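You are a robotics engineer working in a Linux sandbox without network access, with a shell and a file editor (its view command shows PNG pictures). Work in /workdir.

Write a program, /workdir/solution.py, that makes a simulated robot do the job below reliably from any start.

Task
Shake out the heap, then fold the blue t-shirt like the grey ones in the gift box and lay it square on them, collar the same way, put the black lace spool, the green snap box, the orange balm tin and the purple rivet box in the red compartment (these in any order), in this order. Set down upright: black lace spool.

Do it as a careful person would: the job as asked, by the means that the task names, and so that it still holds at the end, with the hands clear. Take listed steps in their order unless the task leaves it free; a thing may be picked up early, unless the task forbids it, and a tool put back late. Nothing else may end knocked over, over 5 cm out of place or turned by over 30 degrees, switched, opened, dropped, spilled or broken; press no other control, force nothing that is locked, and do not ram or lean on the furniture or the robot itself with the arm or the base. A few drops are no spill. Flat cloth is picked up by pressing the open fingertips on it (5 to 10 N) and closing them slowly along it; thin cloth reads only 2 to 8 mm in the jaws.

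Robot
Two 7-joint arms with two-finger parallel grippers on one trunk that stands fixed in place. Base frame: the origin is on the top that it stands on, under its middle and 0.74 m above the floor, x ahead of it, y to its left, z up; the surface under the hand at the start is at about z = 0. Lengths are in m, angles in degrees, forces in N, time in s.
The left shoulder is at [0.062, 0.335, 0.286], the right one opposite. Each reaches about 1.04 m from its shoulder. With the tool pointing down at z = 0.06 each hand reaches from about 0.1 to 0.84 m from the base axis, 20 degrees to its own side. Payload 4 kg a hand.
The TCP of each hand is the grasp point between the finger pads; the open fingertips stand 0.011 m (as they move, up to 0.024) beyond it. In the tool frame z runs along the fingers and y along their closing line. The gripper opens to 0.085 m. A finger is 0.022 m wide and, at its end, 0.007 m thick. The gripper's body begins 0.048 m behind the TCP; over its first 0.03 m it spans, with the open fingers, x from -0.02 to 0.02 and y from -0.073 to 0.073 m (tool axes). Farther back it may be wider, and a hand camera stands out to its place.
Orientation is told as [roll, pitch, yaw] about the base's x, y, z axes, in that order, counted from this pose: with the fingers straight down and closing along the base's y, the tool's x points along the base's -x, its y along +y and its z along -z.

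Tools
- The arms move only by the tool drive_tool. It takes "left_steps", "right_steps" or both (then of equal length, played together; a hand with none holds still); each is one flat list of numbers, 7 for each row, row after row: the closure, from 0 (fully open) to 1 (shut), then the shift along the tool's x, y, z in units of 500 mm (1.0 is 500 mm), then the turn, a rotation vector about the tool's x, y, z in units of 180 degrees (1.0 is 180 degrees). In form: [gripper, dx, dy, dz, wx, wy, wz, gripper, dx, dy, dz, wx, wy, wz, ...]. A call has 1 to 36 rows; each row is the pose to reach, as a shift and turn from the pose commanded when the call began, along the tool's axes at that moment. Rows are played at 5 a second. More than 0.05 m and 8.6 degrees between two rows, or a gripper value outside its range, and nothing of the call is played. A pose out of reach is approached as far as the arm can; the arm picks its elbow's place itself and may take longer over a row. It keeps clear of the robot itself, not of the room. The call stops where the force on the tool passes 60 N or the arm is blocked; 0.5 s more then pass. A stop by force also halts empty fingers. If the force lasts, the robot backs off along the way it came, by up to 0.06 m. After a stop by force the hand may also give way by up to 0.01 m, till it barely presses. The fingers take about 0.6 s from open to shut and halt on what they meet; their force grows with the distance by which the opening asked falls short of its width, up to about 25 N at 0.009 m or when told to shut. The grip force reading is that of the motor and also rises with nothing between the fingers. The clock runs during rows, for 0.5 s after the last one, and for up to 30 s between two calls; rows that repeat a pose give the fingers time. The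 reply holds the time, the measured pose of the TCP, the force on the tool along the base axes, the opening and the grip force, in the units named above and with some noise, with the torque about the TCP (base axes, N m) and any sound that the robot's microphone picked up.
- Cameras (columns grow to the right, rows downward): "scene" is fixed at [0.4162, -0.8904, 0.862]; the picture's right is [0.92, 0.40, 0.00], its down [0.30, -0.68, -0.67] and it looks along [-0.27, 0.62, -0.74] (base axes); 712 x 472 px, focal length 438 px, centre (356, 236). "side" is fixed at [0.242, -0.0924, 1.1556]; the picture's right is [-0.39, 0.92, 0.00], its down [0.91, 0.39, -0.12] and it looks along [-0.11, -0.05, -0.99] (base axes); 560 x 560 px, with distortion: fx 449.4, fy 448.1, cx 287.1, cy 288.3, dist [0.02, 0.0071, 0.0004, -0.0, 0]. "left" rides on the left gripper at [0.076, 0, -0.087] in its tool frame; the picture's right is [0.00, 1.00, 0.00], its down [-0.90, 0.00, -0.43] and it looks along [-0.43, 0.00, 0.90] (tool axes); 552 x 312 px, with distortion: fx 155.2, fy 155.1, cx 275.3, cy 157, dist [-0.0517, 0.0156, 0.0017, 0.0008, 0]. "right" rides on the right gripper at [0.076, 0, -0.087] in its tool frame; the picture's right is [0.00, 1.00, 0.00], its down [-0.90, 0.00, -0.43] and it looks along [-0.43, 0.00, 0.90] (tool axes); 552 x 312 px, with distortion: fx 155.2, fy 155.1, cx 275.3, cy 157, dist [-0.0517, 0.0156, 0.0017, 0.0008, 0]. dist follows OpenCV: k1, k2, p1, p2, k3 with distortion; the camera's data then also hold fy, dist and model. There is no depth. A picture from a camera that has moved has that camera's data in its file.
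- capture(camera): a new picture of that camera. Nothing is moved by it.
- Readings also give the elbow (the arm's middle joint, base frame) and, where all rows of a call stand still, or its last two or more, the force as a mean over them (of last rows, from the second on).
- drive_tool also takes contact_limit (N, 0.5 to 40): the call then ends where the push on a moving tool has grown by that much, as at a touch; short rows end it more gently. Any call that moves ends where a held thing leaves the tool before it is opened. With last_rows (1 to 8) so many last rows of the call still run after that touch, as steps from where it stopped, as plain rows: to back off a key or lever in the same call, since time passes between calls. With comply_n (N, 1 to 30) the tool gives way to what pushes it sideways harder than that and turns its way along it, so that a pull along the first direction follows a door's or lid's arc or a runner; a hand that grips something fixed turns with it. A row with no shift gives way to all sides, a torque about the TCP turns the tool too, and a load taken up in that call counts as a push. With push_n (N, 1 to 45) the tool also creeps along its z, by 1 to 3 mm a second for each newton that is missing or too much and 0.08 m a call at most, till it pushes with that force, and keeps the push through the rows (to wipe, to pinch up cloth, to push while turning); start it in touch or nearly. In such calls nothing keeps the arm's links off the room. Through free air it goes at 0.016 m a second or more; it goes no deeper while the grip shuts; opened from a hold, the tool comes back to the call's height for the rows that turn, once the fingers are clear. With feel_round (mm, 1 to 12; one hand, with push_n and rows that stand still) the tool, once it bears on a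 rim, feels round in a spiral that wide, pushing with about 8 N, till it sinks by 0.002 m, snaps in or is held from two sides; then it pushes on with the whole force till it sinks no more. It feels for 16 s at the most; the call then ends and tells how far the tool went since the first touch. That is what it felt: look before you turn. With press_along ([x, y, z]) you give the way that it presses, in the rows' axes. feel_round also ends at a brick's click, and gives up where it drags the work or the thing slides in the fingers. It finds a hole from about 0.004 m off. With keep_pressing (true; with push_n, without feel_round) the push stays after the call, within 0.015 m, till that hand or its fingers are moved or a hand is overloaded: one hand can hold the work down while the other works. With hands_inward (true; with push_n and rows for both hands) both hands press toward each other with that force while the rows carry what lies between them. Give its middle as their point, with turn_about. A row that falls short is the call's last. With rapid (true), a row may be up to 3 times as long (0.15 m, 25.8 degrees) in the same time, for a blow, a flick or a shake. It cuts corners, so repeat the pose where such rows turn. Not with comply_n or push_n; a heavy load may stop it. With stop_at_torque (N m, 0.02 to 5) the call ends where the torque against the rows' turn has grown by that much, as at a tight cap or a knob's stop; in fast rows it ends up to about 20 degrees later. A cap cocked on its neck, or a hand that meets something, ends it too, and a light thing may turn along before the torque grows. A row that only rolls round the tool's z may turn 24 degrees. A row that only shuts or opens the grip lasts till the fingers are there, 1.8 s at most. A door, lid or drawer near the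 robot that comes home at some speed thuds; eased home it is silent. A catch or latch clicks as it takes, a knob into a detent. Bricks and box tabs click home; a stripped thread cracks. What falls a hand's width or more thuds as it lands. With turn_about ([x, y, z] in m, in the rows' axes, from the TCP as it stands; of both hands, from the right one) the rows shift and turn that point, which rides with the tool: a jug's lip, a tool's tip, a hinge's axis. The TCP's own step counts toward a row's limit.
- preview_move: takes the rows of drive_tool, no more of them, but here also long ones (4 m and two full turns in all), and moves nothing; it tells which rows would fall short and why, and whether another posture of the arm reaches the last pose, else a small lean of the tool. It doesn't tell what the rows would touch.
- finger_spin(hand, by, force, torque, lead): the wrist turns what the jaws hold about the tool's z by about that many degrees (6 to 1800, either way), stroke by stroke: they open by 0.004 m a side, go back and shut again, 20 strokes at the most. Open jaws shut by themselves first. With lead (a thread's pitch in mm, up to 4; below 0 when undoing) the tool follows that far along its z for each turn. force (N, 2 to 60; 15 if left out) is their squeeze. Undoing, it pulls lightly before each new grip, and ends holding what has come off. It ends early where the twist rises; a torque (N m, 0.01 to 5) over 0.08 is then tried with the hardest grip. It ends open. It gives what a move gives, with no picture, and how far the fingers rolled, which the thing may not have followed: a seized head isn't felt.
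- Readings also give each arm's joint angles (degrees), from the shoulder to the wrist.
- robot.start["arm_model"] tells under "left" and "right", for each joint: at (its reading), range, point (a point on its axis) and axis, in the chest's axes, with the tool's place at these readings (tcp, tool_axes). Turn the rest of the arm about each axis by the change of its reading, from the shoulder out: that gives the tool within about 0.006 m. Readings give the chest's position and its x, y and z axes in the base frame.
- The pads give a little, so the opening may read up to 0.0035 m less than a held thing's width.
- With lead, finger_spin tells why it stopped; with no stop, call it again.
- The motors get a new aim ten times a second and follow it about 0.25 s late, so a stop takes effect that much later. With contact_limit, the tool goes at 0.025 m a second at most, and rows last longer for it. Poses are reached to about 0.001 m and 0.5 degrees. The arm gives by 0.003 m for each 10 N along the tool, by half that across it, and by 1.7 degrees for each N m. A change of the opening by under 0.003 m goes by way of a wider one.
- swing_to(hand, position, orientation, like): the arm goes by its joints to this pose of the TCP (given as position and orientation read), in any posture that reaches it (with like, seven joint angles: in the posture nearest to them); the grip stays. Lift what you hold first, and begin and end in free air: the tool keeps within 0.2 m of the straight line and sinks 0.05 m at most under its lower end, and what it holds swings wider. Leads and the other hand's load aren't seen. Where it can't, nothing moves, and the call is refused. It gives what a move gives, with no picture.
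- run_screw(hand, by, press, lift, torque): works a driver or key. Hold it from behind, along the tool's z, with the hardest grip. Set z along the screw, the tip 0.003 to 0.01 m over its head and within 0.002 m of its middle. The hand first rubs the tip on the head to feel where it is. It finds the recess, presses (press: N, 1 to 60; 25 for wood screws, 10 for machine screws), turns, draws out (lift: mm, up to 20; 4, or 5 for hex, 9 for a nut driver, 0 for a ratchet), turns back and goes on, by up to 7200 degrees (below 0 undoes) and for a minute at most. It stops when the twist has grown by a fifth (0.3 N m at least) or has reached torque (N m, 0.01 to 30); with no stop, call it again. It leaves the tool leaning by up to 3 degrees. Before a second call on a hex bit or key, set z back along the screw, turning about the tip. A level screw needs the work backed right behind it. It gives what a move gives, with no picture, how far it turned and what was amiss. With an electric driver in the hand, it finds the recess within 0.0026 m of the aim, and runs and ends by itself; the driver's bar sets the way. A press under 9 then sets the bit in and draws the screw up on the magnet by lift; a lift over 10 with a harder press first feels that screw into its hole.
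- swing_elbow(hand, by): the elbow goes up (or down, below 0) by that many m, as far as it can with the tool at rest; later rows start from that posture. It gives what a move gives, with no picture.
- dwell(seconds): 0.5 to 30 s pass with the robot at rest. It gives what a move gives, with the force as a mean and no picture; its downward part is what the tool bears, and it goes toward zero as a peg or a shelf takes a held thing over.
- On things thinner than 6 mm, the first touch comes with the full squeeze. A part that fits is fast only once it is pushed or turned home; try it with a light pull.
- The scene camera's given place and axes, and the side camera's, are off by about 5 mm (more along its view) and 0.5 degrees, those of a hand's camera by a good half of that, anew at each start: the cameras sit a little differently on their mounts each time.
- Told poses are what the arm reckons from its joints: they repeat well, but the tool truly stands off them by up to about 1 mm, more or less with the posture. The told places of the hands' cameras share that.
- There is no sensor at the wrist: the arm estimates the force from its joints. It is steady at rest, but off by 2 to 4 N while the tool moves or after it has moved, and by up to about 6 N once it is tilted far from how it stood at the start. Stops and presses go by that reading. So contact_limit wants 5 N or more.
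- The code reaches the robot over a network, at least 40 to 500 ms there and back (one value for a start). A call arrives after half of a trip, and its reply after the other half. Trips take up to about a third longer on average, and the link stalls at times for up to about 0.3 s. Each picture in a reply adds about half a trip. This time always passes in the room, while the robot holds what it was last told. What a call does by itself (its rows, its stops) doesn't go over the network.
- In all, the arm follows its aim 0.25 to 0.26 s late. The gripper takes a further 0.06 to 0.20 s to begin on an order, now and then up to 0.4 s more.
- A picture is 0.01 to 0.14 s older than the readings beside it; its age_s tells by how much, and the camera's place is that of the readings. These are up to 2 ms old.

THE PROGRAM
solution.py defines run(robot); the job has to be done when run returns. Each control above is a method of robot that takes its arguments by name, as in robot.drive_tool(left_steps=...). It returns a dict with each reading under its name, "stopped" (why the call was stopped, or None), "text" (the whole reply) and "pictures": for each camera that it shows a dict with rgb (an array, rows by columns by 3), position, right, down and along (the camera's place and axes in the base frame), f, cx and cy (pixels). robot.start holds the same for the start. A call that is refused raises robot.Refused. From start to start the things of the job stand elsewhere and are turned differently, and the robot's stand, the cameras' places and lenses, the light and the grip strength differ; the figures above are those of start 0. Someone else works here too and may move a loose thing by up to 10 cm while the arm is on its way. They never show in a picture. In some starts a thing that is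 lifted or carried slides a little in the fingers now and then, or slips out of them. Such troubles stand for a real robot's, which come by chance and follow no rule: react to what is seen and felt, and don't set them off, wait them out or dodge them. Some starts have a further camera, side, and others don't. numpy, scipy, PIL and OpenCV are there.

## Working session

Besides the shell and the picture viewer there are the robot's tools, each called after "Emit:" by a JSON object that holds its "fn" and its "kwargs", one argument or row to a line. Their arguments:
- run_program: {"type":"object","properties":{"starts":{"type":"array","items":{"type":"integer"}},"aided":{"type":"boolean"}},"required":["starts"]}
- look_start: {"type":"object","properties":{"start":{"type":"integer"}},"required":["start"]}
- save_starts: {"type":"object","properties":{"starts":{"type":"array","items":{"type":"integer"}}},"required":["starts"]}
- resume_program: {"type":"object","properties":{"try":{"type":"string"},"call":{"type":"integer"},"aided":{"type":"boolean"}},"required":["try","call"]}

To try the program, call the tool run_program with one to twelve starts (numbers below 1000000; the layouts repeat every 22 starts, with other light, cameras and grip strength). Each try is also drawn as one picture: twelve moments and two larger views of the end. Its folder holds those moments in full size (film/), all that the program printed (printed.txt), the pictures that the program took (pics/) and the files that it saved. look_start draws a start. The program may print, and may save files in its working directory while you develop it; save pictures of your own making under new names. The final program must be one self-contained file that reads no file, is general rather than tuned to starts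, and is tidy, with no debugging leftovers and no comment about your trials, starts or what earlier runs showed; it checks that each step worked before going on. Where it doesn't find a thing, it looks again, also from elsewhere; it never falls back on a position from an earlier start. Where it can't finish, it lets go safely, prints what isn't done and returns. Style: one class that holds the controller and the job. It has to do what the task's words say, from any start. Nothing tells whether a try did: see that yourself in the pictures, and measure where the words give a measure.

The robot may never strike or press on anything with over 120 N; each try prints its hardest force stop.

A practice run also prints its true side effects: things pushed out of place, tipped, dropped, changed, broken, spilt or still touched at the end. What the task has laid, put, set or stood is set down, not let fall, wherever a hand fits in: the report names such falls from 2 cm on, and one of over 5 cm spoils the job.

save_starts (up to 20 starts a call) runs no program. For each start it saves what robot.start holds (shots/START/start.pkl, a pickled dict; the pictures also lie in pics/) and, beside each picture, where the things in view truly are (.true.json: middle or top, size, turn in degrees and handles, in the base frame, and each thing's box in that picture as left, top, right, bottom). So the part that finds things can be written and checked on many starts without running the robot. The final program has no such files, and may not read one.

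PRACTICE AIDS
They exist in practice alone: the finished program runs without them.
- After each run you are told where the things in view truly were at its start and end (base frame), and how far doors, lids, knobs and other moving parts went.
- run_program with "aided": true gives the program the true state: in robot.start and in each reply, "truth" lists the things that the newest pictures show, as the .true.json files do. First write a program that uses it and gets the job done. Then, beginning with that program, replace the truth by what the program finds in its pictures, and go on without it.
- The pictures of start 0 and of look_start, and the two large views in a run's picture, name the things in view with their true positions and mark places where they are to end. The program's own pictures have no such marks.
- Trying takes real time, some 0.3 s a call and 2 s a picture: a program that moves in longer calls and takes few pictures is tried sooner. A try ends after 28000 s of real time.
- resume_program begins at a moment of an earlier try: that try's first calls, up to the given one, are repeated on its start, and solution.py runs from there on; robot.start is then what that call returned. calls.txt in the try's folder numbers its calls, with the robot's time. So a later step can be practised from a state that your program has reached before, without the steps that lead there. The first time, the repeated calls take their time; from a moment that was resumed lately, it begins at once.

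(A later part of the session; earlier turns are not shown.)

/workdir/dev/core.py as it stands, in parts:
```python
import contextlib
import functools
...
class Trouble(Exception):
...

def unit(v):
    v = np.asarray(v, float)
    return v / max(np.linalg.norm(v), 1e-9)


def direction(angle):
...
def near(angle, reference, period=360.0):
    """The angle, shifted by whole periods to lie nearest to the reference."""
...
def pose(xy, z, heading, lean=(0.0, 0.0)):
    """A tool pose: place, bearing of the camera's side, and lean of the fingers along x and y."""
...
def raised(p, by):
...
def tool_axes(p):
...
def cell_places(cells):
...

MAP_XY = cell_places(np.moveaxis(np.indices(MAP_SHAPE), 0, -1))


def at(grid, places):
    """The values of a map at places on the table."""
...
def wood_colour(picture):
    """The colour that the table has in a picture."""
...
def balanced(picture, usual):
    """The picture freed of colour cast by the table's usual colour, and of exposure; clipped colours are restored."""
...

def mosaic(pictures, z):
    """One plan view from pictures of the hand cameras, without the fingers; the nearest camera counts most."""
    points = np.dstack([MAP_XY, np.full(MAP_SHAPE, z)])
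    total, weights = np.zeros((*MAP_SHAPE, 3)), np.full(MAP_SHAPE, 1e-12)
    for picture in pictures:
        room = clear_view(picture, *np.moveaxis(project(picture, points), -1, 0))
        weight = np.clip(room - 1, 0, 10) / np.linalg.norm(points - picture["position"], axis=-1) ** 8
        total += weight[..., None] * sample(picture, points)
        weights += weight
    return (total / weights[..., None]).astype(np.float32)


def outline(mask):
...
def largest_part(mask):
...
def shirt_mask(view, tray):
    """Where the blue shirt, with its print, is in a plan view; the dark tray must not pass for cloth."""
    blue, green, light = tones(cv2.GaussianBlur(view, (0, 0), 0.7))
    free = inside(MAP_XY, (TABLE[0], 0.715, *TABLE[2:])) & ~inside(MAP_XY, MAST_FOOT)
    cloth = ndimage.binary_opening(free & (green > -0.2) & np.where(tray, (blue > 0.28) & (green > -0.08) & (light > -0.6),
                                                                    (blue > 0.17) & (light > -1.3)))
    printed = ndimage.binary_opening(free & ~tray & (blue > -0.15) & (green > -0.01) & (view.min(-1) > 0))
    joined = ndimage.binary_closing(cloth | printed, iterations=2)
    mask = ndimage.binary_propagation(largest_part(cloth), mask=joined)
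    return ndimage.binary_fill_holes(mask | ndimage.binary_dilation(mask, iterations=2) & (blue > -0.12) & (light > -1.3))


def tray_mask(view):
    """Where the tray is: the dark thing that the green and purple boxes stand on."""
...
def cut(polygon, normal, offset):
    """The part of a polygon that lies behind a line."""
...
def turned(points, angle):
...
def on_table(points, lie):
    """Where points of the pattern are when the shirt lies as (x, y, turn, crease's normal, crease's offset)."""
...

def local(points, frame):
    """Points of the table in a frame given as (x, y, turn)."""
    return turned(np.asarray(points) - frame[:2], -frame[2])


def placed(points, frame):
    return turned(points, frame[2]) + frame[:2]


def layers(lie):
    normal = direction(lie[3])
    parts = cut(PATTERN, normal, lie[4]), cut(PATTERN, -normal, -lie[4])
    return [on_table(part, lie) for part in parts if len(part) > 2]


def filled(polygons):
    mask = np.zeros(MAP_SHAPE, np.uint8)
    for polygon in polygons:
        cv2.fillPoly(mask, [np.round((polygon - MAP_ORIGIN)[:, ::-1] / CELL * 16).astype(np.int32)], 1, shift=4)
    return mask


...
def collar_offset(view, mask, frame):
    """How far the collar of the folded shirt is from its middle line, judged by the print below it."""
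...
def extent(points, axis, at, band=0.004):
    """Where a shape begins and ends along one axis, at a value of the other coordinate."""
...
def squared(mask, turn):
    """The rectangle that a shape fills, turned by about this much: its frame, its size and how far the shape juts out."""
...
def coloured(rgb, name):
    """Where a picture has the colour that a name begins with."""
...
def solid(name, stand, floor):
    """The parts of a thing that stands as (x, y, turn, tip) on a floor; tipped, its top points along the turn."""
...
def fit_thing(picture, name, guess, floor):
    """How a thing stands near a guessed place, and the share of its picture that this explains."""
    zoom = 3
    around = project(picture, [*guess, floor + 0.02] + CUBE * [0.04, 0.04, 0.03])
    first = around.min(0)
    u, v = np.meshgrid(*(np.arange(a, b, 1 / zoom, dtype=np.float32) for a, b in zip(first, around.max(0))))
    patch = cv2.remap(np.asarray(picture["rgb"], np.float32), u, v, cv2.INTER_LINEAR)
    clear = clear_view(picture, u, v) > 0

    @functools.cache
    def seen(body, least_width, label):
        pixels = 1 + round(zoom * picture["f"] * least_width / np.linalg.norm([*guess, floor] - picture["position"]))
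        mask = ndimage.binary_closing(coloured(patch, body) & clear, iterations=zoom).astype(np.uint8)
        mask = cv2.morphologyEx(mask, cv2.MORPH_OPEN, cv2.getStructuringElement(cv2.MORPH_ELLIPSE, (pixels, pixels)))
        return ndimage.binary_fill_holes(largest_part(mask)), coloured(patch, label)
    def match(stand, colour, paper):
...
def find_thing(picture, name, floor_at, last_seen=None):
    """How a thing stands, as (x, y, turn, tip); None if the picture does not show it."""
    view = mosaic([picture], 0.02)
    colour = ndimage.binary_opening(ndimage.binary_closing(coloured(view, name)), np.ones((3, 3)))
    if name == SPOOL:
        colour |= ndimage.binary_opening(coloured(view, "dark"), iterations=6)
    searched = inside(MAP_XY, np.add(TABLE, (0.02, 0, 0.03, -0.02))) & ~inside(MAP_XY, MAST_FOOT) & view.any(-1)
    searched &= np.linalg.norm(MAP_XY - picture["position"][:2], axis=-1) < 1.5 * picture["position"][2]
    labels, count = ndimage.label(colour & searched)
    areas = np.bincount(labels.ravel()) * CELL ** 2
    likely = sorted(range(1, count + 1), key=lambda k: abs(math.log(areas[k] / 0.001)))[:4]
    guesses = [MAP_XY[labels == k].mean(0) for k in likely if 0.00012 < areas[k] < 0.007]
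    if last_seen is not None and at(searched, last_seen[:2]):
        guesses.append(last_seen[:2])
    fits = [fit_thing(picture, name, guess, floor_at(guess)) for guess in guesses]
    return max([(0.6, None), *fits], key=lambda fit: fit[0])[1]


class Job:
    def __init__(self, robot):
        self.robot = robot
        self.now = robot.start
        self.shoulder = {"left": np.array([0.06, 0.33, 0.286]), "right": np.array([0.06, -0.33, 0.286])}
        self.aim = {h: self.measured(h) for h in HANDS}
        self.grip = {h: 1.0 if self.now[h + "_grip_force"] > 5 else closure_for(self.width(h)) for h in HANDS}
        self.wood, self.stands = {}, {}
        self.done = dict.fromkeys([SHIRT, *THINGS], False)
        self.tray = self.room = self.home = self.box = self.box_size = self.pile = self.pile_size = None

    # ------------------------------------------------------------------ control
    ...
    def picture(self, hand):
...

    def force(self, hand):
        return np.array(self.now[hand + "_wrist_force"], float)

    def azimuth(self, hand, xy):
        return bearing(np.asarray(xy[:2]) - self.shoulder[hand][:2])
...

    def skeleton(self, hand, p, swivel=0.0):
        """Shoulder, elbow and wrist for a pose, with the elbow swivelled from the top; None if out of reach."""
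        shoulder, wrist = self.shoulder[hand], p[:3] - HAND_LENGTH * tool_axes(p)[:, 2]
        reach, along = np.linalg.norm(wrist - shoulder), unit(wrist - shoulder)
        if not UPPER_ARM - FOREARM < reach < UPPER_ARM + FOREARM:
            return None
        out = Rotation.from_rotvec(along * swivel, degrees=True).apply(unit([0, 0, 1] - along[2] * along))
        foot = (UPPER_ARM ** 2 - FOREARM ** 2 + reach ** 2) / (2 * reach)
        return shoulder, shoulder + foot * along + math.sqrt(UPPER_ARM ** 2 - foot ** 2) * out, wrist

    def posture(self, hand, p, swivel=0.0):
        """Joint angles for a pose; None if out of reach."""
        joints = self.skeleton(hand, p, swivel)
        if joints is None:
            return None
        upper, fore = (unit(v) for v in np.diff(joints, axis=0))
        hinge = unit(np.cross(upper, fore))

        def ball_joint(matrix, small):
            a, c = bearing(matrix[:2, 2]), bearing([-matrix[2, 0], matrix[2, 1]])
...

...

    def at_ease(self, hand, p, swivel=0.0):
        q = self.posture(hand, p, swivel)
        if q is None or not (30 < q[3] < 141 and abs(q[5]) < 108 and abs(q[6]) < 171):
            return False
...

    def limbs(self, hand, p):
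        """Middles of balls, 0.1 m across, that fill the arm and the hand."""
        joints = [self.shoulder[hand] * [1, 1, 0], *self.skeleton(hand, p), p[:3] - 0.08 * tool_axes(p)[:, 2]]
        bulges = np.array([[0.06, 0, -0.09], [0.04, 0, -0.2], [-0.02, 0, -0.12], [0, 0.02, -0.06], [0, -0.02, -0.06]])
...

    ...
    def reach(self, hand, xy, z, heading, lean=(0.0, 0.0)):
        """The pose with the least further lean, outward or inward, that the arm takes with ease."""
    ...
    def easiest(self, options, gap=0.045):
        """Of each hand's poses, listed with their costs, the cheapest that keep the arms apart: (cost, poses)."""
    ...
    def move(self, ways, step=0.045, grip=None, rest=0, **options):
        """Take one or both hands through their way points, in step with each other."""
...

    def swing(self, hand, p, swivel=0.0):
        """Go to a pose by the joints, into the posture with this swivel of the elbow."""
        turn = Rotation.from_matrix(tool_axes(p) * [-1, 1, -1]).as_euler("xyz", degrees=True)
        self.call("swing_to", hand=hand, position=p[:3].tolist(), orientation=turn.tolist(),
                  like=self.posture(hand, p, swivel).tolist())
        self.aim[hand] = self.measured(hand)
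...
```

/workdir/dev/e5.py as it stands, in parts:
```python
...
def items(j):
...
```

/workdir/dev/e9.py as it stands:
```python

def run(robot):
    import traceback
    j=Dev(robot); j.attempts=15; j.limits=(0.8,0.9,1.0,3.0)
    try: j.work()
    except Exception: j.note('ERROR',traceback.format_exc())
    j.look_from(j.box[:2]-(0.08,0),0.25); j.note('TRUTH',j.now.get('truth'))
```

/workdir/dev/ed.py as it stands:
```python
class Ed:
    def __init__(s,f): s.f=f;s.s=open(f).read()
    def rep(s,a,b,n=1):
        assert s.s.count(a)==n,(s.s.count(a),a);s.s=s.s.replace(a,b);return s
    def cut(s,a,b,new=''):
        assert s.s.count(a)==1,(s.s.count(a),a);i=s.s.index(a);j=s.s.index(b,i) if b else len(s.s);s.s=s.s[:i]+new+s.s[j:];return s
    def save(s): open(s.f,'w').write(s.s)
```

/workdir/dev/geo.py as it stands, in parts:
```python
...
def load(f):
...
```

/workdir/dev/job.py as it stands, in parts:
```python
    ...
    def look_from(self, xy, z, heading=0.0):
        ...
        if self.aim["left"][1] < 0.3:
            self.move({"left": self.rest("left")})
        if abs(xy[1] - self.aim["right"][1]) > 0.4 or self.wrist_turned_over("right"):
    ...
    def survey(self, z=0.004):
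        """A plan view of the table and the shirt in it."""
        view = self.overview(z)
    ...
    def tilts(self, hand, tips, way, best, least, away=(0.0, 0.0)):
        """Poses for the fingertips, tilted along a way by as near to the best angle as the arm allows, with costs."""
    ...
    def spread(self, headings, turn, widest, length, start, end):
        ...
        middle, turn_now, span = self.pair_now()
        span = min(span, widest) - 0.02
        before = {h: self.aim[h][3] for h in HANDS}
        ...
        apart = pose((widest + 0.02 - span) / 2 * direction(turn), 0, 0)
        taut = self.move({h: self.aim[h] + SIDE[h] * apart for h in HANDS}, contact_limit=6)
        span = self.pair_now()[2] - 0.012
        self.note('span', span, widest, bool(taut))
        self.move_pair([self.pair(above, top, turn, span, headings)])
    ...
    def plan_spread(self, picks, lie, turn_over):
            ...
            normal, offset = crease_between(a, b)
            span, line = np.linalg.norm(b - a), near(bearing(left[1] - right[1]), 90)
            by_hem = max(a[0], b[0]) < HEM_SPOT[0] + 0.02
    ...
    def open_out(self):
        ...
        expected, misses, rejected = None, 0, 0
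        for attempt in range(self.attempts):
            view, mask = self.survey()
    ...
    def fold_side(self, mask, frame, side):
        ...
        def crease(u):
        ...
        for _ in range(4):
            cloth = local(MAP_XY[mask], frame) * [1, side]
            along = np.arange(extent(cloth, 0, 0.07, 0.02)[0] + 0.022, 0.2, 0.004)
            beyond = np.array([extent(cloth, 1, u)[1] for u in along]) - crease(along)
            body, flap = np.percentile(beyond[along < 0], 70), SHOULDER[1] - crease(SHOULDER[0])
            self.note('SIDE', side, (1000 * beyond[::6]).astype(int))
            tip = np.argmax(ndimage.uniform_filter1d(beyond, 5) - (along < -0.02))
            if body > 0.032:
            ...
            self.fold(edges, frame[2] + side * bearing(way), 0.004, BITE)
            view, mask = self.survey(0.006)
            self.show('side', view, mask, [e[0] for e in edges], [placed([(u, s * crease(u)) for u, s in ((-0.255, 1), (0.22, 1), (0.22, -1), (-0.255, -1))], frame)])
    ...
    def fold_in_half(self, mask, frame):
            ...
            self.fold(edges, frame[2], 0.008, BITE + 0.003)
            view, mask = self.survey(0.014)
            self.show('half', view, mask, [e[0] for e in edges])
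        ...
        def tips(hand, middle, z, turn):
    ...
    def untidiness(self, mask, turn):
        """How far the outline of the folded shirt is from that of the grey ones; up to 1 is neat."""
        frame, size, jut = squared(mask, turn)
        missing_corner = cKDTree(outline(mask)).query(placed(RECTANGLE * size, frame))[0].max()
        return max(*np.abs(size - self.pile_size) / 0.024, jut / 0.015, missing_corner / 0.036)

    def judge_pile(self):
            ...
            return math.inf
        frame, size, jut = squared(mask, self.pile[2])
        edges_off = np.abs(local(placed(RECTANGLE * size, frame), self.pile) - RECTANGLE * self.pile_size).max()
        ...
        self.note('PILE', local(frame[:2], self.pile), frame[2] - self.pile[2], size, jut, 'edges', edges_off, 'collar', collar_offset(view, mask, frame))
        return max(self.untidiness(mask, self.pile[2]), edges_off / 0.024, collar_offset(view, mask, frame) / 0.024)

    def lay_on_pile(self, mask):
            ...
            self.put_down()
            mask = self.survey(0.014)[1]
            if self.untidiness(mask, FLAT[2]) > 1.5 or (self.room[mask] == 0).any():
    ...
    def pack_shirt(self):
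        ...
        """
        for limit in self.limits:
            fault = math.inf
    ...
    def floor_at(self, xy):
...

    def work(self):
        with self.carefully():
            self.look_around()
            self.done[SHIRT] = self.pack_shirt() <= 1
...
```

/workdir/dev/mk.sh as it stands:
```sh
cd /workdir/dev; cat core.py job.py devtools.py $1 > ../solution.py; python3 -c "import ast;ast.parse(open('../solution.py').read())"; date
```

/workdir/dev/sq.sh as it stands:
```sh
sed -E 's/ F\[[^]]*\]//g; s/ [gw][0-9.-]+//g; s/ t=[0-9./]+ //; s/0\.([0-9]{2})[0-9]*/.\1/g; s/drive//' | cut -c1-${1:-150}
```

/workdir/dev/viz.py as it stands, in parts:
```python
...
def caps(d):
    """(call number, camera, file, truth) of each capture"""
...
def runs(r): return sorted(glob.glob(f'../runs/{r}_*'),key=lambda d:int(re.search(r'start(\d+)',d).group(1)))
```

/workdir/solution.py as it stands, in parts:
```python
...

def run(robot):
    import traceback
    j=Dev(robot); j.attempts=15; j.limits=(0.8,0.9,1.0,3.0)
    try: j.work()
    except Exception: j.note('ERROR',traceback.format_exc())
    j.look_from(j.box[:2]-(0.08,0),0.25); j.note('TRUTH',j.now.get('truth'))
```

```bash
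cd /workdir/dev; python3 - <<'E'
from ed import Ed
e=Ed('job.py')
e.rep('''        missing_corner = cKDTree(outline(mask)).query(placed(RECTANGLE * size, frame))[0].max()
        return max(*np.abs(size - self.pile_size) / 0.024, jut / 0.015, missing_corner / 0.036)
''','''        cloth = local(MAP_XY[mask], frame)
        sides = np.abs([extent(cloth, 1, u) for u in np.linspace(-0.45, 0.45, 41) * size[0]])
        bulge = (sides - np.median(sides, axis=0)).max()
        missing_corner = cKDTree(cloth).query(RECTANGLE * size)[0].max()
        return max(*np.abs(size - self.pile_size) / LEEWAY, max(jut, bulge) / JUT, missing_corner / 0.036)
''')
e.rep("edges_off / 0.024, collar_offset(view, mask, frame) / 0.024)","max(edges_off, collar_offset(view, mask, frame)) / LEEWAY)")
e.rep('''            along = np.arange(extent(cloth, 0, 0.07, 0.02)[0] + 0.022, 0.2, 0.004)
''','''            along = np.arange(extent(cloth, 0, 0.07, 0.02)[0] + 0.022, 0.2, 0.004)
            if not (along < -0.1).any():
                raise Trouble("the shirt no longer lies flat")
''')
e.rep("range(self.attempts)","range(SPREADINGS)").rep("in self.limits:","in ROUNDS:")
e.rep("        taut = self.move(","        self.move(").rep(", widest, bool(taut))",", widest)")
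e.rep('''    def work(self):
''','''    def work(self):
        """Do the steps in their order, take the hands clear and say what is not done."""
''')
e.save()
e=Ed('core.py')
e.cut('import contextlib','def unit(','''"""Fold the blue t-shirt on to the pile in the gift box and put four small things in its red compartment.

Everything is found in the pictures of the hand cameras, drawn as plan views of the table.
Lengths are in m and angles in degrees. A frame on the table is (x, y, turn).
"""

import contextlib
import functools
import itertools
import math

import cv2
import numpy as np
from scipy import ndimage, optimize
from scipy.spatial import cKDTree
from scipy.spatial.transform import Rotation

# The robot.
HANDS = ("left", "right")
SIDE = {"left": 1, "right": -1}
UPPER_ARM, FOREARM, HAND_LENGTH = 0.421, 0.314, 0.31
HAND_CORNERS = np.array([(x, side * y, z) for side in (1, -1) for x, y, z in (
    (0.105, 0.03, -0.09), (0.025, 0.066, -0.06), (-0.025, 0.066, -0.06), (0.085, 0.05, -0.2), (-0.07, 0.03, -0.12),
    (0.011, 0.026, 0.024), (-0.011, 0.026, 0.024))])

# The fixed furniture, and the map that plan views are drawn on; bounds are (x from, x to, y from, y to).
WALL, SHELF_EDGE, SHELF_HEIGHT = 0.69, 0.34, 0.875
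TABLE = (-0.09, 0.69, -0.83, 0.41)
MAST_FOOT = (-0.2, 0.075, -0.055, 0.055)
WOOD = np.array([198.0, 160.0, 112.0], np.float32)
CELL = 0.002
MAP_ORIGIN = np.array([-0.12, -0.86])
MAP_SHAPE = (420, 640)
MAP_XY = MAP_ORIGIN + CELL * np.moveaxis(np.indices(MAP_SHAPE), 0, -1)

# Working places within easy reach: for the flat shirt, for the gift box, for a new grip, and to search from.
FLAT = np.array([0.43, -0.16, -90.0, 0.0, 1.0])
BOX_AT_HAND = np.array([0.5, -0.56, 0.0])
FREE_PLACE = np.array([0.45, -0.2])
LOOKOUTS = [(0.15, 0.15), (0.45, 0.05), (0.45, -0.3), (0.4, -0.6), (0.2, -0.12)]

# The pattern of the flat shirt: first coordinate toward the collar, second across.
HALF_PATTERN = np.array([[0.22, 0.053], [0.171, 0.157], [0.097, 0.263], [0.01, 0.21], [0.03, 0.17], [-0.255, 0.17]])
PATTERN = np.vstack([[0.203, 0.0], HALF_PATTERN, HALF_PATTERN[::-1] * [1, -1]])
CLOTH = np.array([p for p in np.mgrid[-0.3:0.3:0.005, -0.3:0.3:0.005].reshape(2, -1).T
                  if cv2.pointPolygonTest(PATTERN.astype(np.float32), p, False) > 0])
PRINT = np.mgrid[0.08:0.121:0.02, -0.05:0.051:0.02].reshape(2, -1).T
HEM_SPOT = HALF_PATTERN[-1] + [0.018, -0.018]
SHOULDER = np.array([0.14, 0.158])
SLEEVE_TIP = HALF_PATTERN[2]

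# Folding and laying.
BITE = 0.024  # how far inside an edge the cloth is pinched
FOLD_TILT = 45  # lean of the fingers as they lay a flap down
NARROWER, TAPER = 0.002, 0.036  # the side creases lie inside the pile's width, more so toward the hem
SETTLING = np.array([0.011, 0.005, 1.5])  # how the hanging shirt shifts and turns as it is laid down
PILE_HEIGHT = 0.042
LEEWAY, JUT = 0.024, 0.015  # how far a neat shirt may be from the pile's size and edges, and stick out
SPREADINGS = 15  # attempts at getting the shirt flat in one round
ROUNDS = (0.8, 0.9, 1.0, 1.0, 3.0)  # untidiness that each round accepts; up to 1 is neat

# The small things as convex parts round their middles, each with its paint, and their slots along the compartment.
BARE, COLOURED, LABEL, NO_LABEL = range(1, 5)
RECTANGLE = np.array([[1, 1], [-1, 1], [-1, -1], [1, -1]]) / 2
RING = np.array([(math.cos(a), math.sin(a), z) for a in np.arange(16) * math.pi / 8 for z in (-1, 1)])
CUBE = np.array(list(itertools.product((-1, 1), repeat=3)))
SHIRT, SPOOL = "blue t-shirt", "black lace spool"
THINGS = {
    "purple rivet box": [(CUBE * [0.017, 0.02, 0.018], COLOURED)],
    "orange balm tin": [(RING * [0.0195, 0.0195, 0.017], COLOURED)],
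    "green snap box": [(CUBE * [0.017, 0.02, 0.018], COLOURED)],
    SPOOL: [(RING * [0.017, 0.017, 0.021], COLOURED),
            (RING * [0.019, 0.019, 0.002] + [0, 0, 0.023], BARE),
            (RING * [0.012, 0.012, 0] + [0, 0, 0.025], LABEL),
            (RING * [0.019, 0.019, 0.002] - [0, 0, 0.023], BARE),
            (RING * [0.012, 0.012, 0] - [0, 0, 0.025], NO_LABEL)],
}
SLOTS = dict(zip(THINGS, (-0.084, -0.028, 0.028, 0.084)))


class Trouble(Exception):
    """A step could not be completed."""


# ---------------------------------------------------------------------- poses


''')
e.rep('''MAP_XY = cell_places(np.moveaxis(np.indices(MAP_SHAPE), 0, -1))


''','')
e.rep('''    first = around.min(0)
    u, v = np.meshgrid(*(np.arange(a, b, 1 / zoom, dtype=np.float32) for a, b in zip(first, around.max(0))))
''','''    around = np.clip(around, -1, picture["rgb"].shape[1::-1])
    first = around.min(0)
    u, v = np.meshgrid(*(np.arange(a, b + 1, 1 / zoom, dtype=np.float32) for a, b in zip(first, around.max(0))))
''')
e.rep('''class Job:
''','''class Job:
    """Controls the two arms and does the job."""

''')
e.rep('''    def force(self, hand):
        return np.array(self.now[hand + "_wrist_force"], float)

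''','')
e.save()
# group the functions
import re
s=open('core.py').read()
head,rest=s.split('def unit(',1);body,cls=('def unit('+rest).split('class Job:',1)
F={re.match(r'def (\w+)',b).group(1):b for b in re.split(r'(?m)^(?=def )',body) if b}
groups={None:'unit direction bearing near pose raised tool_axes pose_of tilted closure_for tip_length by_tips overstep',
'shapes on the table':'turned local placed cell_places at inside outline along_edges largest_part cut area filled hull_mask extent squared',
'pictures':'project sample plan_view tones coloured wood_colour balanced clear_view mosaic',
'the shirt':'shirt_mask print_mask on_table layers rings fit_lie face_up free_edges corner hem_corners crease_between good_pairs middle_line collar_offset',
'the gift box, the tray and the small things':'find_compartment find_pile tray_mask solid fit_thing find_thing'}
out=''
for g,ns in groups.items():
    if g: out+='# '+'-'*70+' '+g+'\n\n\n'
    for n in ns.split(): out+=F.pop(n)
assert not F,F.keys()
open('core.py','w').write(head+out+'class Job:'+cls)
E
cat > mkfinal.py <<'E'
import re,ast
s=open('core.py').read()+open('job.py').read()
s=re.sub(r'    def (note|show|snap)\(self.*\n        pass\n\n','',s)
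s=re.sub(r'(?m)^ +self\.(note|show|snap)\(.*\n','',s)
for a,b in (("view, mask = self.survey(0.006)","mask = self.survey(0.006)[1]"),("view, mask = self.survey(0.014)","mask = self.survey(0.014)[1]"),
            ("frame, size, jut = squared(mask, self.pile[2])","frame, size, _ = squared(mask, self.pile[2])")):
    assert s.count(a)==1,a;s=s.replace(a,b)
s+='\n\ndef run(robot):\n    Job(robot).work()\n'
t=ast.parse(s);open('../solution.py','w').write(s)
for f in ast.walk(t):
    if isinstance(f,ast.FunctionDef):
        ld={n.id for n in ast.walk(f) if isinstance(n,ast.Name) and isinstance(n.ctx,ast.Load)}
        st={n.id for n in ast.walk(f) if isinstance(n,ast.Name) and isinstance(n.ctx,ast.Store)}|{a.arg for a in f.args.args}
        if st-ld-{'_','self'}: print('unused in',f.name,st-ld-{'_','self'})
        if len(re.findall(r'\b%s\b'%f.name,s))<2 and f.name not in('run','__init__'): print('unused function',f.name)
for c in set(re.findall(r'\b[A-Z][A-Z_]{2,}\b',s)):
    if len(re.findall(r'(?<!\.)\b%s\b'%c,s))==1: print('once',c)
print(len(s.split('\n')),'lines; long:',sum(len(l)>120 for l in s.split('\n')))
E
python3 mkfinal.py; awk 'length>120{print NR": "$0}' ../solution.py
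```

```text
1531 lines; long: 25
239:     """The rectangle that a shape fills, turned by about this much: its frame, its size and how far the shape juts out."""
291:             "orange": (blue < -0.38) & (green > 0.18 * blue) & (light > -1.6) & ((red > 0.48) | (green < 0) & (light > -0.5)),
352:     cloth = ndimage.binary_opening(free & (green > -0.2) & np.where(tray, (blue > 0.28) & (green > -0.08) & (light > -0.6),
357:     return ndimage.binary_fill_holes(mask | ndimage.binary_dilation(mask, iterations=2) & (blue > -0.12) & (light > -1.3))
599:         parts = sorted(solid(name, stand, floor), key=lambda part: -np.linalg.norm(part[0].mean(0) - picture["position"]))
714:         return np.vstack([np.linspace(a, b, 15) for a, b in zip(joints, joints[1:])] + [p[:3] + bulges @ tool_axes(p).T])
829:         """Bring an arm whose wrist has turned over, or whose elbow has wandered aside, back into its working posture."""
943:         if any(np.linalg.norm(self.aim[h][:2] - p[:2]) > 0.01 or self.aim[h][2] > p[2] + 0.05 for h, p in poses.items()):
967:         self.move({h: [self.aim[h] + pose(share * np.asarray(away), dz, 0) for share, dz in way] for h in hands}, grip=closure)
976:             ways[hand][1:] = [self.reach(hand, (0.48, y), z, self.aim[hand][3]) for y, z in ((-0.2, 0.45), (0.15, 0.05))]
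1094:                 cloth = on_table(CLOTH, np.array([*-turned((a + b) / 2, drawn - normal), drawn - normal, normal, offset]))
1109:                 result = np.array([*(end - turned((a + b) / 2, drawn - normal)), drawn - normal, normal, offset + by_hem])
1128:                 in_place = abs(near(lie[2] - FLAT[2], 0)) < 10 and np.linalg.norm(lie[:2] - FLAT[:2]) < 0.045 and not front_up
1167:         goals = {h: pose(spots[h][0] + (2 * distances[h] - bite) * way, 0.012 + 2 * thickness, p[3]) for h, p in poses.items()}
1173:                                0.75 * (distances[h] - bite + 0.005) * math.sin(t)) for t in np.linspace(0, math.pi, 13)[1:]]
1194:                 picks, way = [(u, out, out) for u, out in ((along[0], hem), (SHOULDER[0], shoulder)) if out > 0.032], (0, -1)
1258:             return self.easiest({h: self.tilts(h, tips(h, middle, z, turn), direction(turn), tilt, -40) for h in HANDS}, 0.03)[1]
1261:         stages = [station(edges["left"] + shift * direction(frame[2]), z, turn, 0) for shift, z in ((0.045, 0.08), (0.12, 0.23))]
1264:         stages += [station(lifted + share * (start - lifted), length + 0.075, turn + share * (aim[2] - turn), round(20 * share))
1278:         self.move({"left": [raised(stages[-3]["left"], 0.04), self.reach("left", (0.36, -0.2), 0.25, -60.0), self.rest("left")]})
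1363:         views = [(self.stands[name][:2], *view) for view in ((0.14, 0.22), (0.08, 0.13), (0.19, 0.2)) if name in self.stands]
1450:         """Take the thing in the hand low over the table to its place; a spool that is not yet upright, to a free one."""
1458:             p = pose(place, solid(name, self.stands[name], self.floor_at(place))[0][0].mean(0)[2], heading, lean * direction(heading))
1469:         way = [raised(grasp, rise), pose(out, grasp[2] + rise, grasp[3], grasp[4:]), before, raised(before, 0.02), raised(goal, 0.045)]
1486:         return abs(across) < 0.022 and abs(along) < 0.11 and abs(along - SLOTS[name]) < slack and not (name == SPOOL and stand[3])
```

```bash
cd /workdir/dev; python3 - <<'E'
from ed import Ed
e=Ed('core.py')
e.rep('The rectangle that a shape fills, turned by about this much: its frame, its size and how far the shape juts out.','The rectangle that a shape fills, turned by about this much: frame, size and how far the shape juts out.')
e.rep('''& (light > -1.6) & ((red > 0.48)''','''& (light > -1.6)
            & ((red > 0.48)''')
e.cut("    cloth = ndimage.binary_opening(free & (green > -0.2)","    printed =",'''    bluish = np.where(tray, (blue > 0.28) & (green > -0.08) & (light > -0.6), (blue > 0.17) & (light > -1.3))
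    cloth = ndimage.binary_opening(free & (green > -0.2) & bluish)
''')
e.rep('''    return ndimage.binary_fill_holes(mask | ndimage.binary_dilation(mask, iterations=2) & (blue > -0.12) & (light > -1.3))
''','''    fringe = ndimage.binary_dilation(mask, iterations=2) & (blue > -0.12) & (light > -1.3)
    return ndimage.binary_fill_holes(mask | fringe)
''')
e.rep('''sorted(solid(name, stand, floor), key=lambda part: -np''','''sorted(solid(name, stand, floor),
                       key=lambda part: -np''')
e.rep('''        return np.vstack([np.linspace(a, b, 15) for a, b in zip(joints, joints[1:])] + [p[:3] + bulges @ tool_axes(p).T])
''','''        links = [np.linspace(a, b, 15) for a, b in zip(joints, joints[1:])]
        return np.vstack([*links, p[:3] + bulges @ tool_axes(p).T])
''')
e.rep("Bring an arm whose wrist has turned over, or whose elbow has wandered aside, back into its working posture.","Bring an arm back into its working posture if its wrist has turned over or its elbow has wandered.")
# docstrings
for d,t in (('def local(points, frame):\n    """Points of the table in a frame given as (x, y, turn)."""\n',None),
 ('def placed(points, frame):\n','Points of a frame on the table.'),
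 ('def layers(lie):\n','The outlines on the table of the parts on either side of the crease.'),
 ('def filled(polygons):\n','A map of the cells that the polygons cover.')):
    e.rep(d,d+f'    """{t}"""\n' if t else 'def local(points, frame):\n    """Points of the table in a frame."""\n')
e.rep('''    def at_ease(self, hand, p, swivel=0.0):
        q = self.posture(hand, p, swivel)
''','''    def at_ease(self, hand, p):
        """Whether a pose is well within the joints' ranges, and clear of the wall, the shelf and the mast."""
        q = self.posture(hand, p)
''')
e.rep('''    def skeleton(self, hand, p, swivel=0.0):
        """Shoulder, elbow and wrist for a pose, with the elbow swivelled from the top; None if out of reach."""''','''    def skeleton(self, hand, p):
        """Shoulder, elbow and wrist for a pose, with the elbow up; None if out of reach."""''')
e.rep("Rotation.from_rotvec(along * swivel, degrees=True).apply(unit([0, 0, 1] - along[2] * along))","unit([0, 0, 1] - along[2] * along)")
e.rep("def posture(self, hand, p, swivel=0.0):","def posture(self, hand, p):").rep("self.skeleton(hand, p, swivel)","self.skeleton(hand, p)")
e.rep('''    def swing(self, hand, p, swivel=0.0):
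        """Go to a pose by the joints, into the posture with this swivel of the elbow."""''','''    def swing(self, hand, p):
        """Go to a pose by the joints, into the posture with the elbow up."""''').rep("self.posture(hand, p, swivel).tolist()","self.posture(hand, p).tolist()")
e.save()
e=Ed('job.py')
e.rep('''> p[2] + 0.05 for h, p in poses.items()):''','''> p[2] + 0.05
               for h, p in poses.items()):''')
e.rep('''for share, dz in way] for h in hands}, grip=closure)''','''for share, dz in way] for h in hands},
                  grip=closure)''')
e.rep('''self.aim[hand][3]) for y, z in ((-0.2''','''self.aim[hand][3])
                              for y, z in ((-0.2''')
e.rep('''                cloth = on_table(CLOTH, np.array([*-turned((a + b) / 2, drawn - normal), drawn - normal, normal, offset]))
''','''                cloth = on_table(CLOTH, np.array([*-turned(middle, drawn - normal), drawn - normal, normal, offset]))
''').rep("[*(end - turned((a + b) / 2, drawn - normal))","[*(end - turned(middle, drawn - normal))")
e.rep('''            span, line = np.linalg.norm(b - a), near(''','''            middle, span, line = (a + b) / 2, np.linalg.norm(b - a), near(''')
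e.rep('''in_place = abs(near(lie[2] - FLAT[2], 0)) < 10 and np.linalg.norm(lie[:2] - FLAT[:2]) < 0.045 and not front_up''','''in_place = (not front_up and abs(near(lie[2] - FLAT[2], 0)) < 10
                            and np.linalg.norm(lie[:2] - FLAT[:2]) < 0.045)''')
e.rep('''0.012 + 2 * thickness, p[3]) for h, p in poses.items()}''','''0.012 + 2 * thickness, p[3])
                 for h, p in poses.items()}''')
e.rep('''* math.sin(t)) for t in np.linspace(0, math.pi, 13)[1:]]
                    for h in poses}''','''* math.sin(t))
                        for t in np.linspace(0, math.pi, 13)[1:]] for h in poses}''')
e.rep('''                picks, way = [(u, out, out) for u, out in ((along[0], hem), (SHOULDER[0], shoulder)) if out > 0.032], (0, -1)
''','''                picks = [(u, out, out) for u, out in ((along[0], hem), (SHOULDER[0], shoulder)) if out > 0.032]
                way = (0, -1)
''')
e.rep('''            return self.easiest({h: self.tilts(h, tips(h, middle, z, turn), direction(turn), tilt, -40) for h in HANDS}, 0.03)[1]
''','''            options = {h: self.tilts(h, tips(h, middle, z, turn), direction(turn), tilt, -40) for h in HANDS}
            return self.easiest(options, 0.03)[1]
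''')
e.rep('''z, turn, 0) for shift, z in ((0.045''','''z, turn, 0)
                  for shift, z in ((0.045''')
e.rep('''length + 0.075, turn + share * (aim[2] - turn), round(20 * share))
                   for share in np.linspace(0, 1, 6)]''','''length + 0.075, turn + share * (aim[2] - turn),
                           round(20 * share)) for share in np.linspace(0, 1, 6)]''')
e.rep('''0.25, -60.0), self.rest("left")]})''','''0.25, -60.0),
                            self.rest("left")]})''')
e.rep('''*view) for view in ((0.14, 0.22), (0.08, 0.13), (0.19, 0.2)) if name in self.stands]''','''*view)
                 for view in ((0.14, 0.22), (0.08, 0.13), (0.19, 0.2)) if name in self.stands]''')
e.rep("Take the thing in the hand low over the table to its place; a spool that is not yet upright, to a free one.","Take the thing in the hand low over the table to its place; a spool not yet upright, to a free one.")
e.rep('''            p = pose(place, solid(name, self.stands[name], self.floor_at(place))[0][0].mean(0)[2], heading, lean * direction(heading))
''','''            height = solid(name, self.stands[name], self.floor_at(place))[0][0].mean(0)[2]
            p = pose(place, height, heading, lean * direction(heading))
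''')
e.rep('''grasp[3], grasp[4:]), before, raised(before, 0.02)''','''grasp[3], grasp[4:]),
               before, raised(before, 0.02)''')
e.rep('''        return abs(across) < 0.022 and abs(along) < 0.11 and abs(along - SLOTS[name]) < slack and not (name == SPOOL and stand[3])
''','''        as_asked = name != SPOOL or stand[3] == 0
        return as_asked and abs(across) < 0.022 and abs(along) < 0.11 and abs(along - SLOTS[name]) < slack
''')
e.save()
E
grep -n swivel core.py job.py fake.py t6.py | head; sed -i 's/; j.attempts=15; j.limits=(0.8,0.9,1.0,3.0)//' e9.py; sh mk.sh e9.py; python3 t6.py i 2 2>&1 | tail -2 | sh sq.sh; python3 t6.py c 2>&1 | tail -2 | sh sq.sh;  python3 t6.py f 2>&1 | tail -2 | sh sq.sh; python3 t37.py 2>&1 | tail -3 | sh sq.sh; python3 mkfinal.py; cat ../runs/015_start78/calls.txt | head -8 | cut -c1-300
```

```text
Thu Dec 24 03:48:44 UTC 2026
   carry black  90 [.45, -.21, .03, 90.0, 0.0, 50.0] [   0.3    -.45 -168.      0.  ]
  time 116.00000000000091
[ .52 -.54 -5.  ] [.03, .03, 6, 0, 0] True 2.0
[ .52 -.54 -5.  ] [-.03, -.03, -6, 0, 0] True 2.1
  pinch {'left': [.35, .07, .02, -184.0, -.22, -3.18], 'right': [0.5, .06, .02, -4.56, -2.17, -1.65]}
{'left': [.32, -.38, .14, -184.0, -1.05, -14.96], 'right': [.47, -.41, .13, -4.0, 3.14, 44.89]}
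2 8 6 21 7 True
17 1    span .31 .30
1 8 6 22 7 True
1552 lines; long: 0
1 9.5 s swing_to
2 18.1 s swing_to
3 19.2 s drive_tool
4 19.4 s capture
5 19.7 s capture
6 22.9 s drive_tool
7 25.9 s drive_tool
8 26.0 s capture
```

```bash
cd /workdir/dev; cat > t54.py <<'E'
import sys,types
from viz import *
from scipy import ndimage
sys.path.insert(0,'..');import solution as S
for r in sys.argv[1:]:
  for d in runs(r):
    cl=caps(d);cs={c[0]:c for c in cl};L=lambda n:{**load(cs[n][2]),'opening':0.085}
    us={cs[n][1]:S.wood_colour(L(n)) for n in (cl[0][0],cl[1][0])};B=lambda n:S.balanced(L(n),us[cs[n][1]])
    tray=S.tray_mask(S.mosaic([B(cl[0][0]),B(cl[1][0])],0.008));print(d[-2:],end=':')
    for l in open(d+'/log.txt'):
        m=re.match(r'#(\d+) cap right',l)
        if m: n=int(m.group(1))
        if l.startswith('BOX'): box,bs,pile,ps=[np.array(eval(x)) for x in re.findall(r'\[.*?\]',l)];j=types.SimpleNamespace(pile_size=ps)
        if l.startswith('FOLDED'): print('F%.2f'%S.Job.untidiness(j,S.shirt_mask(S.mosaic([B(n-1),B(n)],0.014),tray),-90),end=' ')
        if l.startswith('PILE'):
            view=S.mosaic([B(n)],S.PILE_HEIGHT+0.025)
            mask=ndimage.binary_fill_holes(S.largest_part(ndimage.binary_opening(S.coloured(view,'blue'))))
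            print('P%.2f'%S.Job.untidiness(j,mask,pile[2]),end=' ')
E
python3 t54.py 013 015; echo; python3 t49.py 015 . 2>&1 | tail | sh sq.sh
```

```text
58:F0.55 P0.69 59:F0.43 P0.67 F0.66 P1.23 60:F0.29 P0.67 61:F0.50 P0.58 62:F1.19 P1.20 F0.52 P0.64 63:F0.52 P0.50 64:F0.41 P0.54 65:F1.01 P1.25 F0.61 P0.73 66:F0.47 P0.42 67:F0.40 P0.70 72:F0.60 P0.49 73:F0.62 P0.71 78:F0.60 P0.92 79:F0.49 P0.55 80:F0.60 P1.04 F0.71 P0.53 81:F0.74 P1.44 F0.40 P0.71 82:F0.91 P0.69 83:F0.54 P0.74 84:F0.56 P0.55 85:F0.40 P0.54 86:F0.37 P0.65 87:F0.70 P0.69 88:F0.42 P0.61 89:F0.42 P0.58 
257 old None 8 new None 8
015 80 388 o .25,-.62,0 .46,-.30,0
015 80 430 o .25,-.62,0 .46,-.30,0
015 81 410 g -.03,-.28,0 -.02,-.28,0
none: 15-82/171b 15-82/185b 15-82/190b 15-82/201b 15-82/217b 15-82/222b 15-82/236b 15-83/227b
```

```bash
cd /workdir/dev; cat > t55.py <<'E'
import sys
from viz import *
ims=[]
for spec in sys.argv[2:]:
    r,s,ns=spec.split(':');d=f'../runs/{r}_start{s}'
    cl=caps(d);cs={c[0]:c for c in cl};us=C.wood_colour(load(cl[1][2]))
    for n in map(int,ns.split(',')):
        p={**load(cs[n][2]),'opening':0.08};b=C.balanced(p,us);print(s,n,us.round(),C.wood_colour(p).round(),np.percentile(p['rgb'][...,0],99))
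        o=C.fit_thing
        def ft(*a):
            x=o(*a);print('   ',round(x[0],2),x[1].round(2));return x
        C.fit_thing=ft;name=[k for k in C.THINGS if k.startswith(sys.argv[1])][0];C.find_thing(b,name,lambda xy:0.004);C.fit_thing=o
        im=np.clip(b['rgb'],0,255).astype(np.uint8);m=im.copy();m[C.coloured(b['rgb'],name)]=(0,0,255)
        ims.append(np.hstack([np.asarray(p['rgb'],np.uint8),im,m]))
cv2.imwrite('m1.png',np.vstack(ims)[...,::-1])
E
python3 t55.py orange 015:80:388,430 015:81:410
```

```text
80 388 [242. 188. 126.] [254. 231. 160.] 255.0
    0.21 [ 0.11 -0.7  13.82  0.  ]
    0.39 [ 0.45 -0.79 40.2   0.  ]
    0.59 [ 0.47 -0.3  22.19  0.  ]
    0.52 [ 0.5  -0.69  8.28  0.  ]
80 430 [242. 188. 126.] [254. 228. 158.] 255.0
    0.39 [ 0.45 -0.79 39.36  0.  ]
    0.22 [ 1.0000e-01 -7.0000e-01  1.0365e+02  9.0000e+01]
    0.52 [ 0.5  -0.69  0.67  0.  ]
    0.61 [ 0.46 -0.3  47.41  0.  ]
81 410 [229. 178. 122.] [241. 187. 128.] 255.0
    0.88 [0.2  0.18 1.97 0.  ]
```

View /workdir/dev/m1.png

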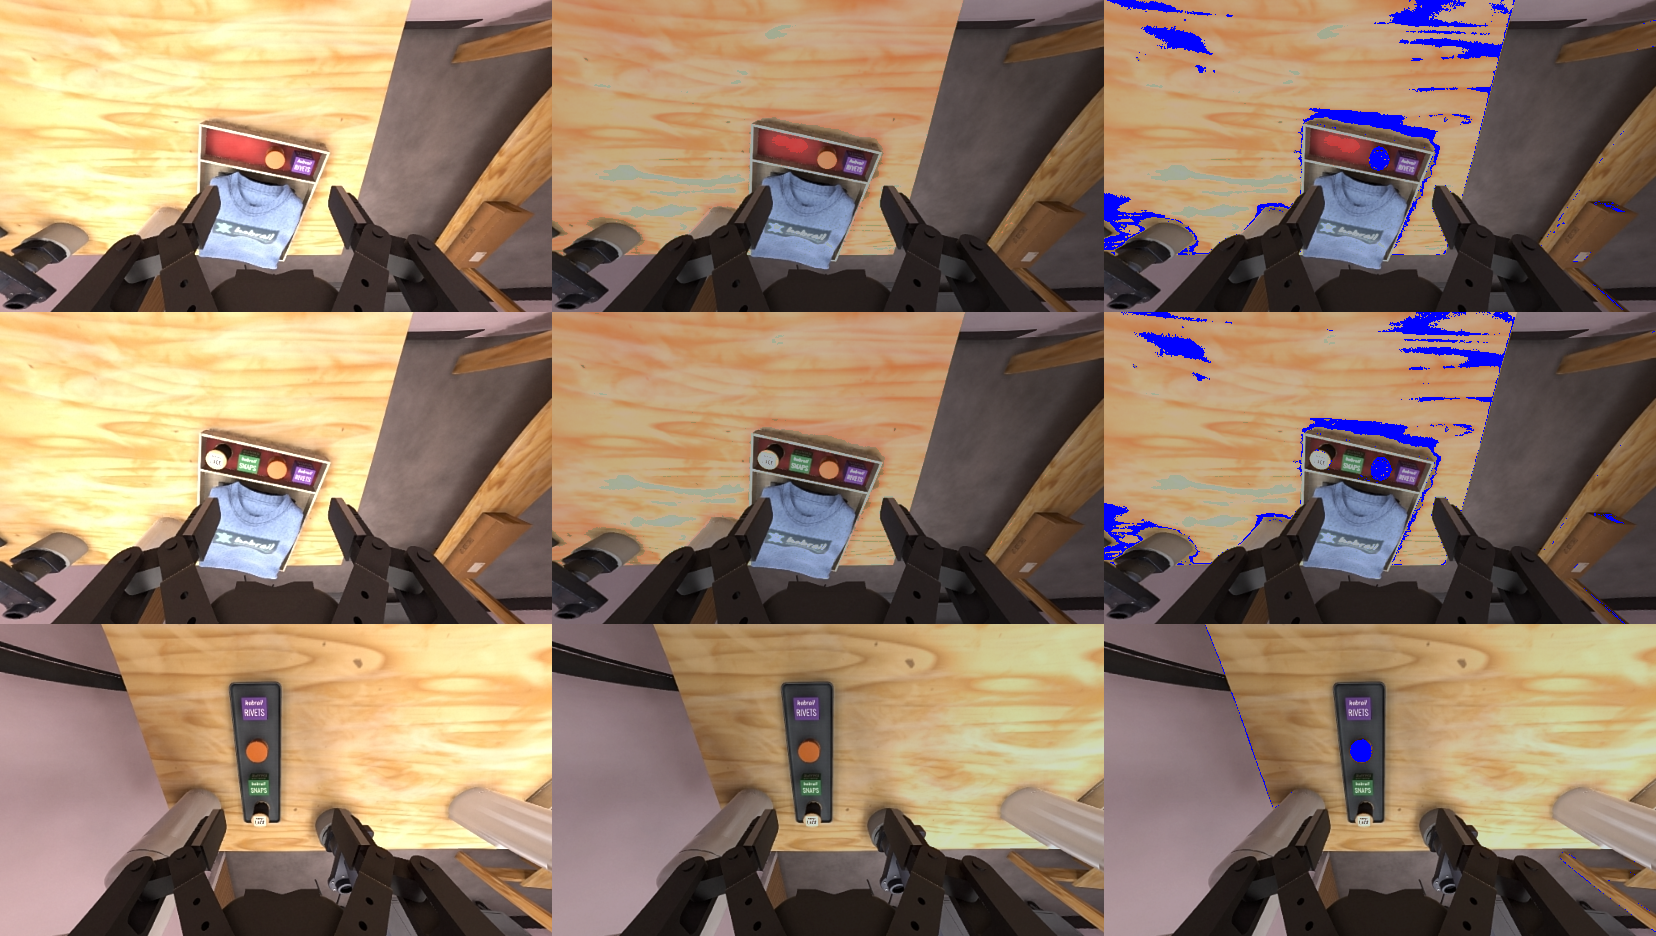

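```bash
cd /workdir/dev; python3 - <<'E'
from ed import Ed
e=Ed('core.py')
e.cut("    areas = np.bincount(labels.ravel()) * CELL ** 2","    if last_seen is not None",'''    blobs = [MAP_XY[labels == k] for k in range(1, count + 1)]
    blobs = [blob for blob in blobs if 0.00012 < len(blob) * CELL ** 2 < 0.007]
    blobs.sort(key=lambda blob: abs(math.log(len(blob) * CELL ** 2 / 0.001)) + math.log(blob.var(0).sum() / len(blob)))
    guesses = [blob.mean(0) for blob in blobs[:4]]
''')
e.rep('''    """How a thing stands, as (x, y, turn, tip); None if the picture does not show it."""''','''    """How a thing stands, as (x, y, turn, tip); None if the picture does not show it.

    It is tried at the roundest blobs of its colour and size, and where it was last seen.
    """''')
e.save()
E
python3 t55.py orange 015:80:388,430;python3 t55.py green 015:81:410; python3 it.py 015 | sh sq.sh 700 | head -14
```

```text
80 388 [242. 188. 126.] [254. 231. 160.] 255.0
    0.94 [ 0.26 -0.62 11.62  0.  ]
    0.59 [ 0.47 -0.3  22.19  0.  ]
    0.52 [ 0.5  -0.69  8.28  0.  ]
    0.51 [ 0.32 -0.71 79.16 90.  ]
80 430 [242. 188. 126.] [254. 228. 158.] 255.0
    0.94 [ 0.26 -0.62 12.51  0.  ]
    0.61 [ 0.46 -0.3  47.41  0.  ]
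    0.52 [ 0.5  -0.69  0.67  0.  ]
    0.17 [  0.33  -0.78 -27.68   0.  ]
81 410 [229. 178. 122.] [241. 187. 128.] 255.0
    0.29 [  0.14  -0.22 -19.04   0.  ]
    0.66 [-3.0000e-02 -2.8000e-01  1.9003e+02  0.0000e+00]
    0.91 [0.12 0.18 2.66 0.  ]
    0.56 [  0.34  -0.18 166.88   0.  ]
78 oT bT gT pT pT G pC oT oT G oC gT gT G gC bT bT G bC pC oC gC bC [0, 0, 0, 0]
79 oT gT bT pT pT G pC oT oT G oC gT gT G gC bT bT G bC pC oC gC bC [0, 0, 0, 0]
80 gT bT oT pT pT G pC oT oT G oC gT gT G gC bT bT G bC pC oC gC bC [0, 0, 0, 0]
81 g(-.03,-.28) oT bT pT pT G pC oT oT G oC gT gT G g(.44,-.47) g(.45,-.47) G g(.45,-.23) g(.45,-.23) G gC bT bT G bC pC oC gC bC [0, 0, 0, 0]
82 gT oT b?171 pT pT G b?185 pC b?190 oT/90@190 oT oT G b?201 o(.45,-.50)/90@201 o(.45,-.50) o(.45,-.50) G b?217 oC b?222 gT gT G b?236 gC bT bT G bC pC oC gC bC [0, 0, 0, 0]
83 gT bT oT pT pT G pC oT oT G oC gT gT G g(.45,-.39) g(.45,-.39) G gC bT bT b?227 bT bT G bC pC oC gC bC [0, 0, 0, 0]
84 oT gT bT pT pT G pC oT oT G oC gT gT G gC bT bT G bC pC oC gC bC [0, 0, 0, 0]
85 gT oT bT pT pT G pC oT oT miss oT oT G oC gT gT G g(.44,-.20) g(.45,-.20) G gC bT bT G bC pC oC gC bC [0, 0, 0, 0]
86 gT bT oT pT pT G p(.41,.08) p(.41,.08) G pC oT oT G oC gT gT G g(.45,-.17) g(.45,-.17) G g(.45,-.57) g(.45,-.57) G gC bT bT G bC pC oC gC bC [0, 0, 0, 0]
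87 oT gT bT pT pT G pC oT oT G oC gT gT G gC bT bT G bC pC oC gC bC [0, 0, 0, 0]
88 oT gT bT pT pT G pC oT oT G oC gT gT G gC bT bT G bC pC oC gC bC [0, 0, 0, 0]
89 gT oT bT pT pT G pC oT oT G oC gT gT G gC bT bT G bC pC oC gC bC [0, 0, 0, 0]
```

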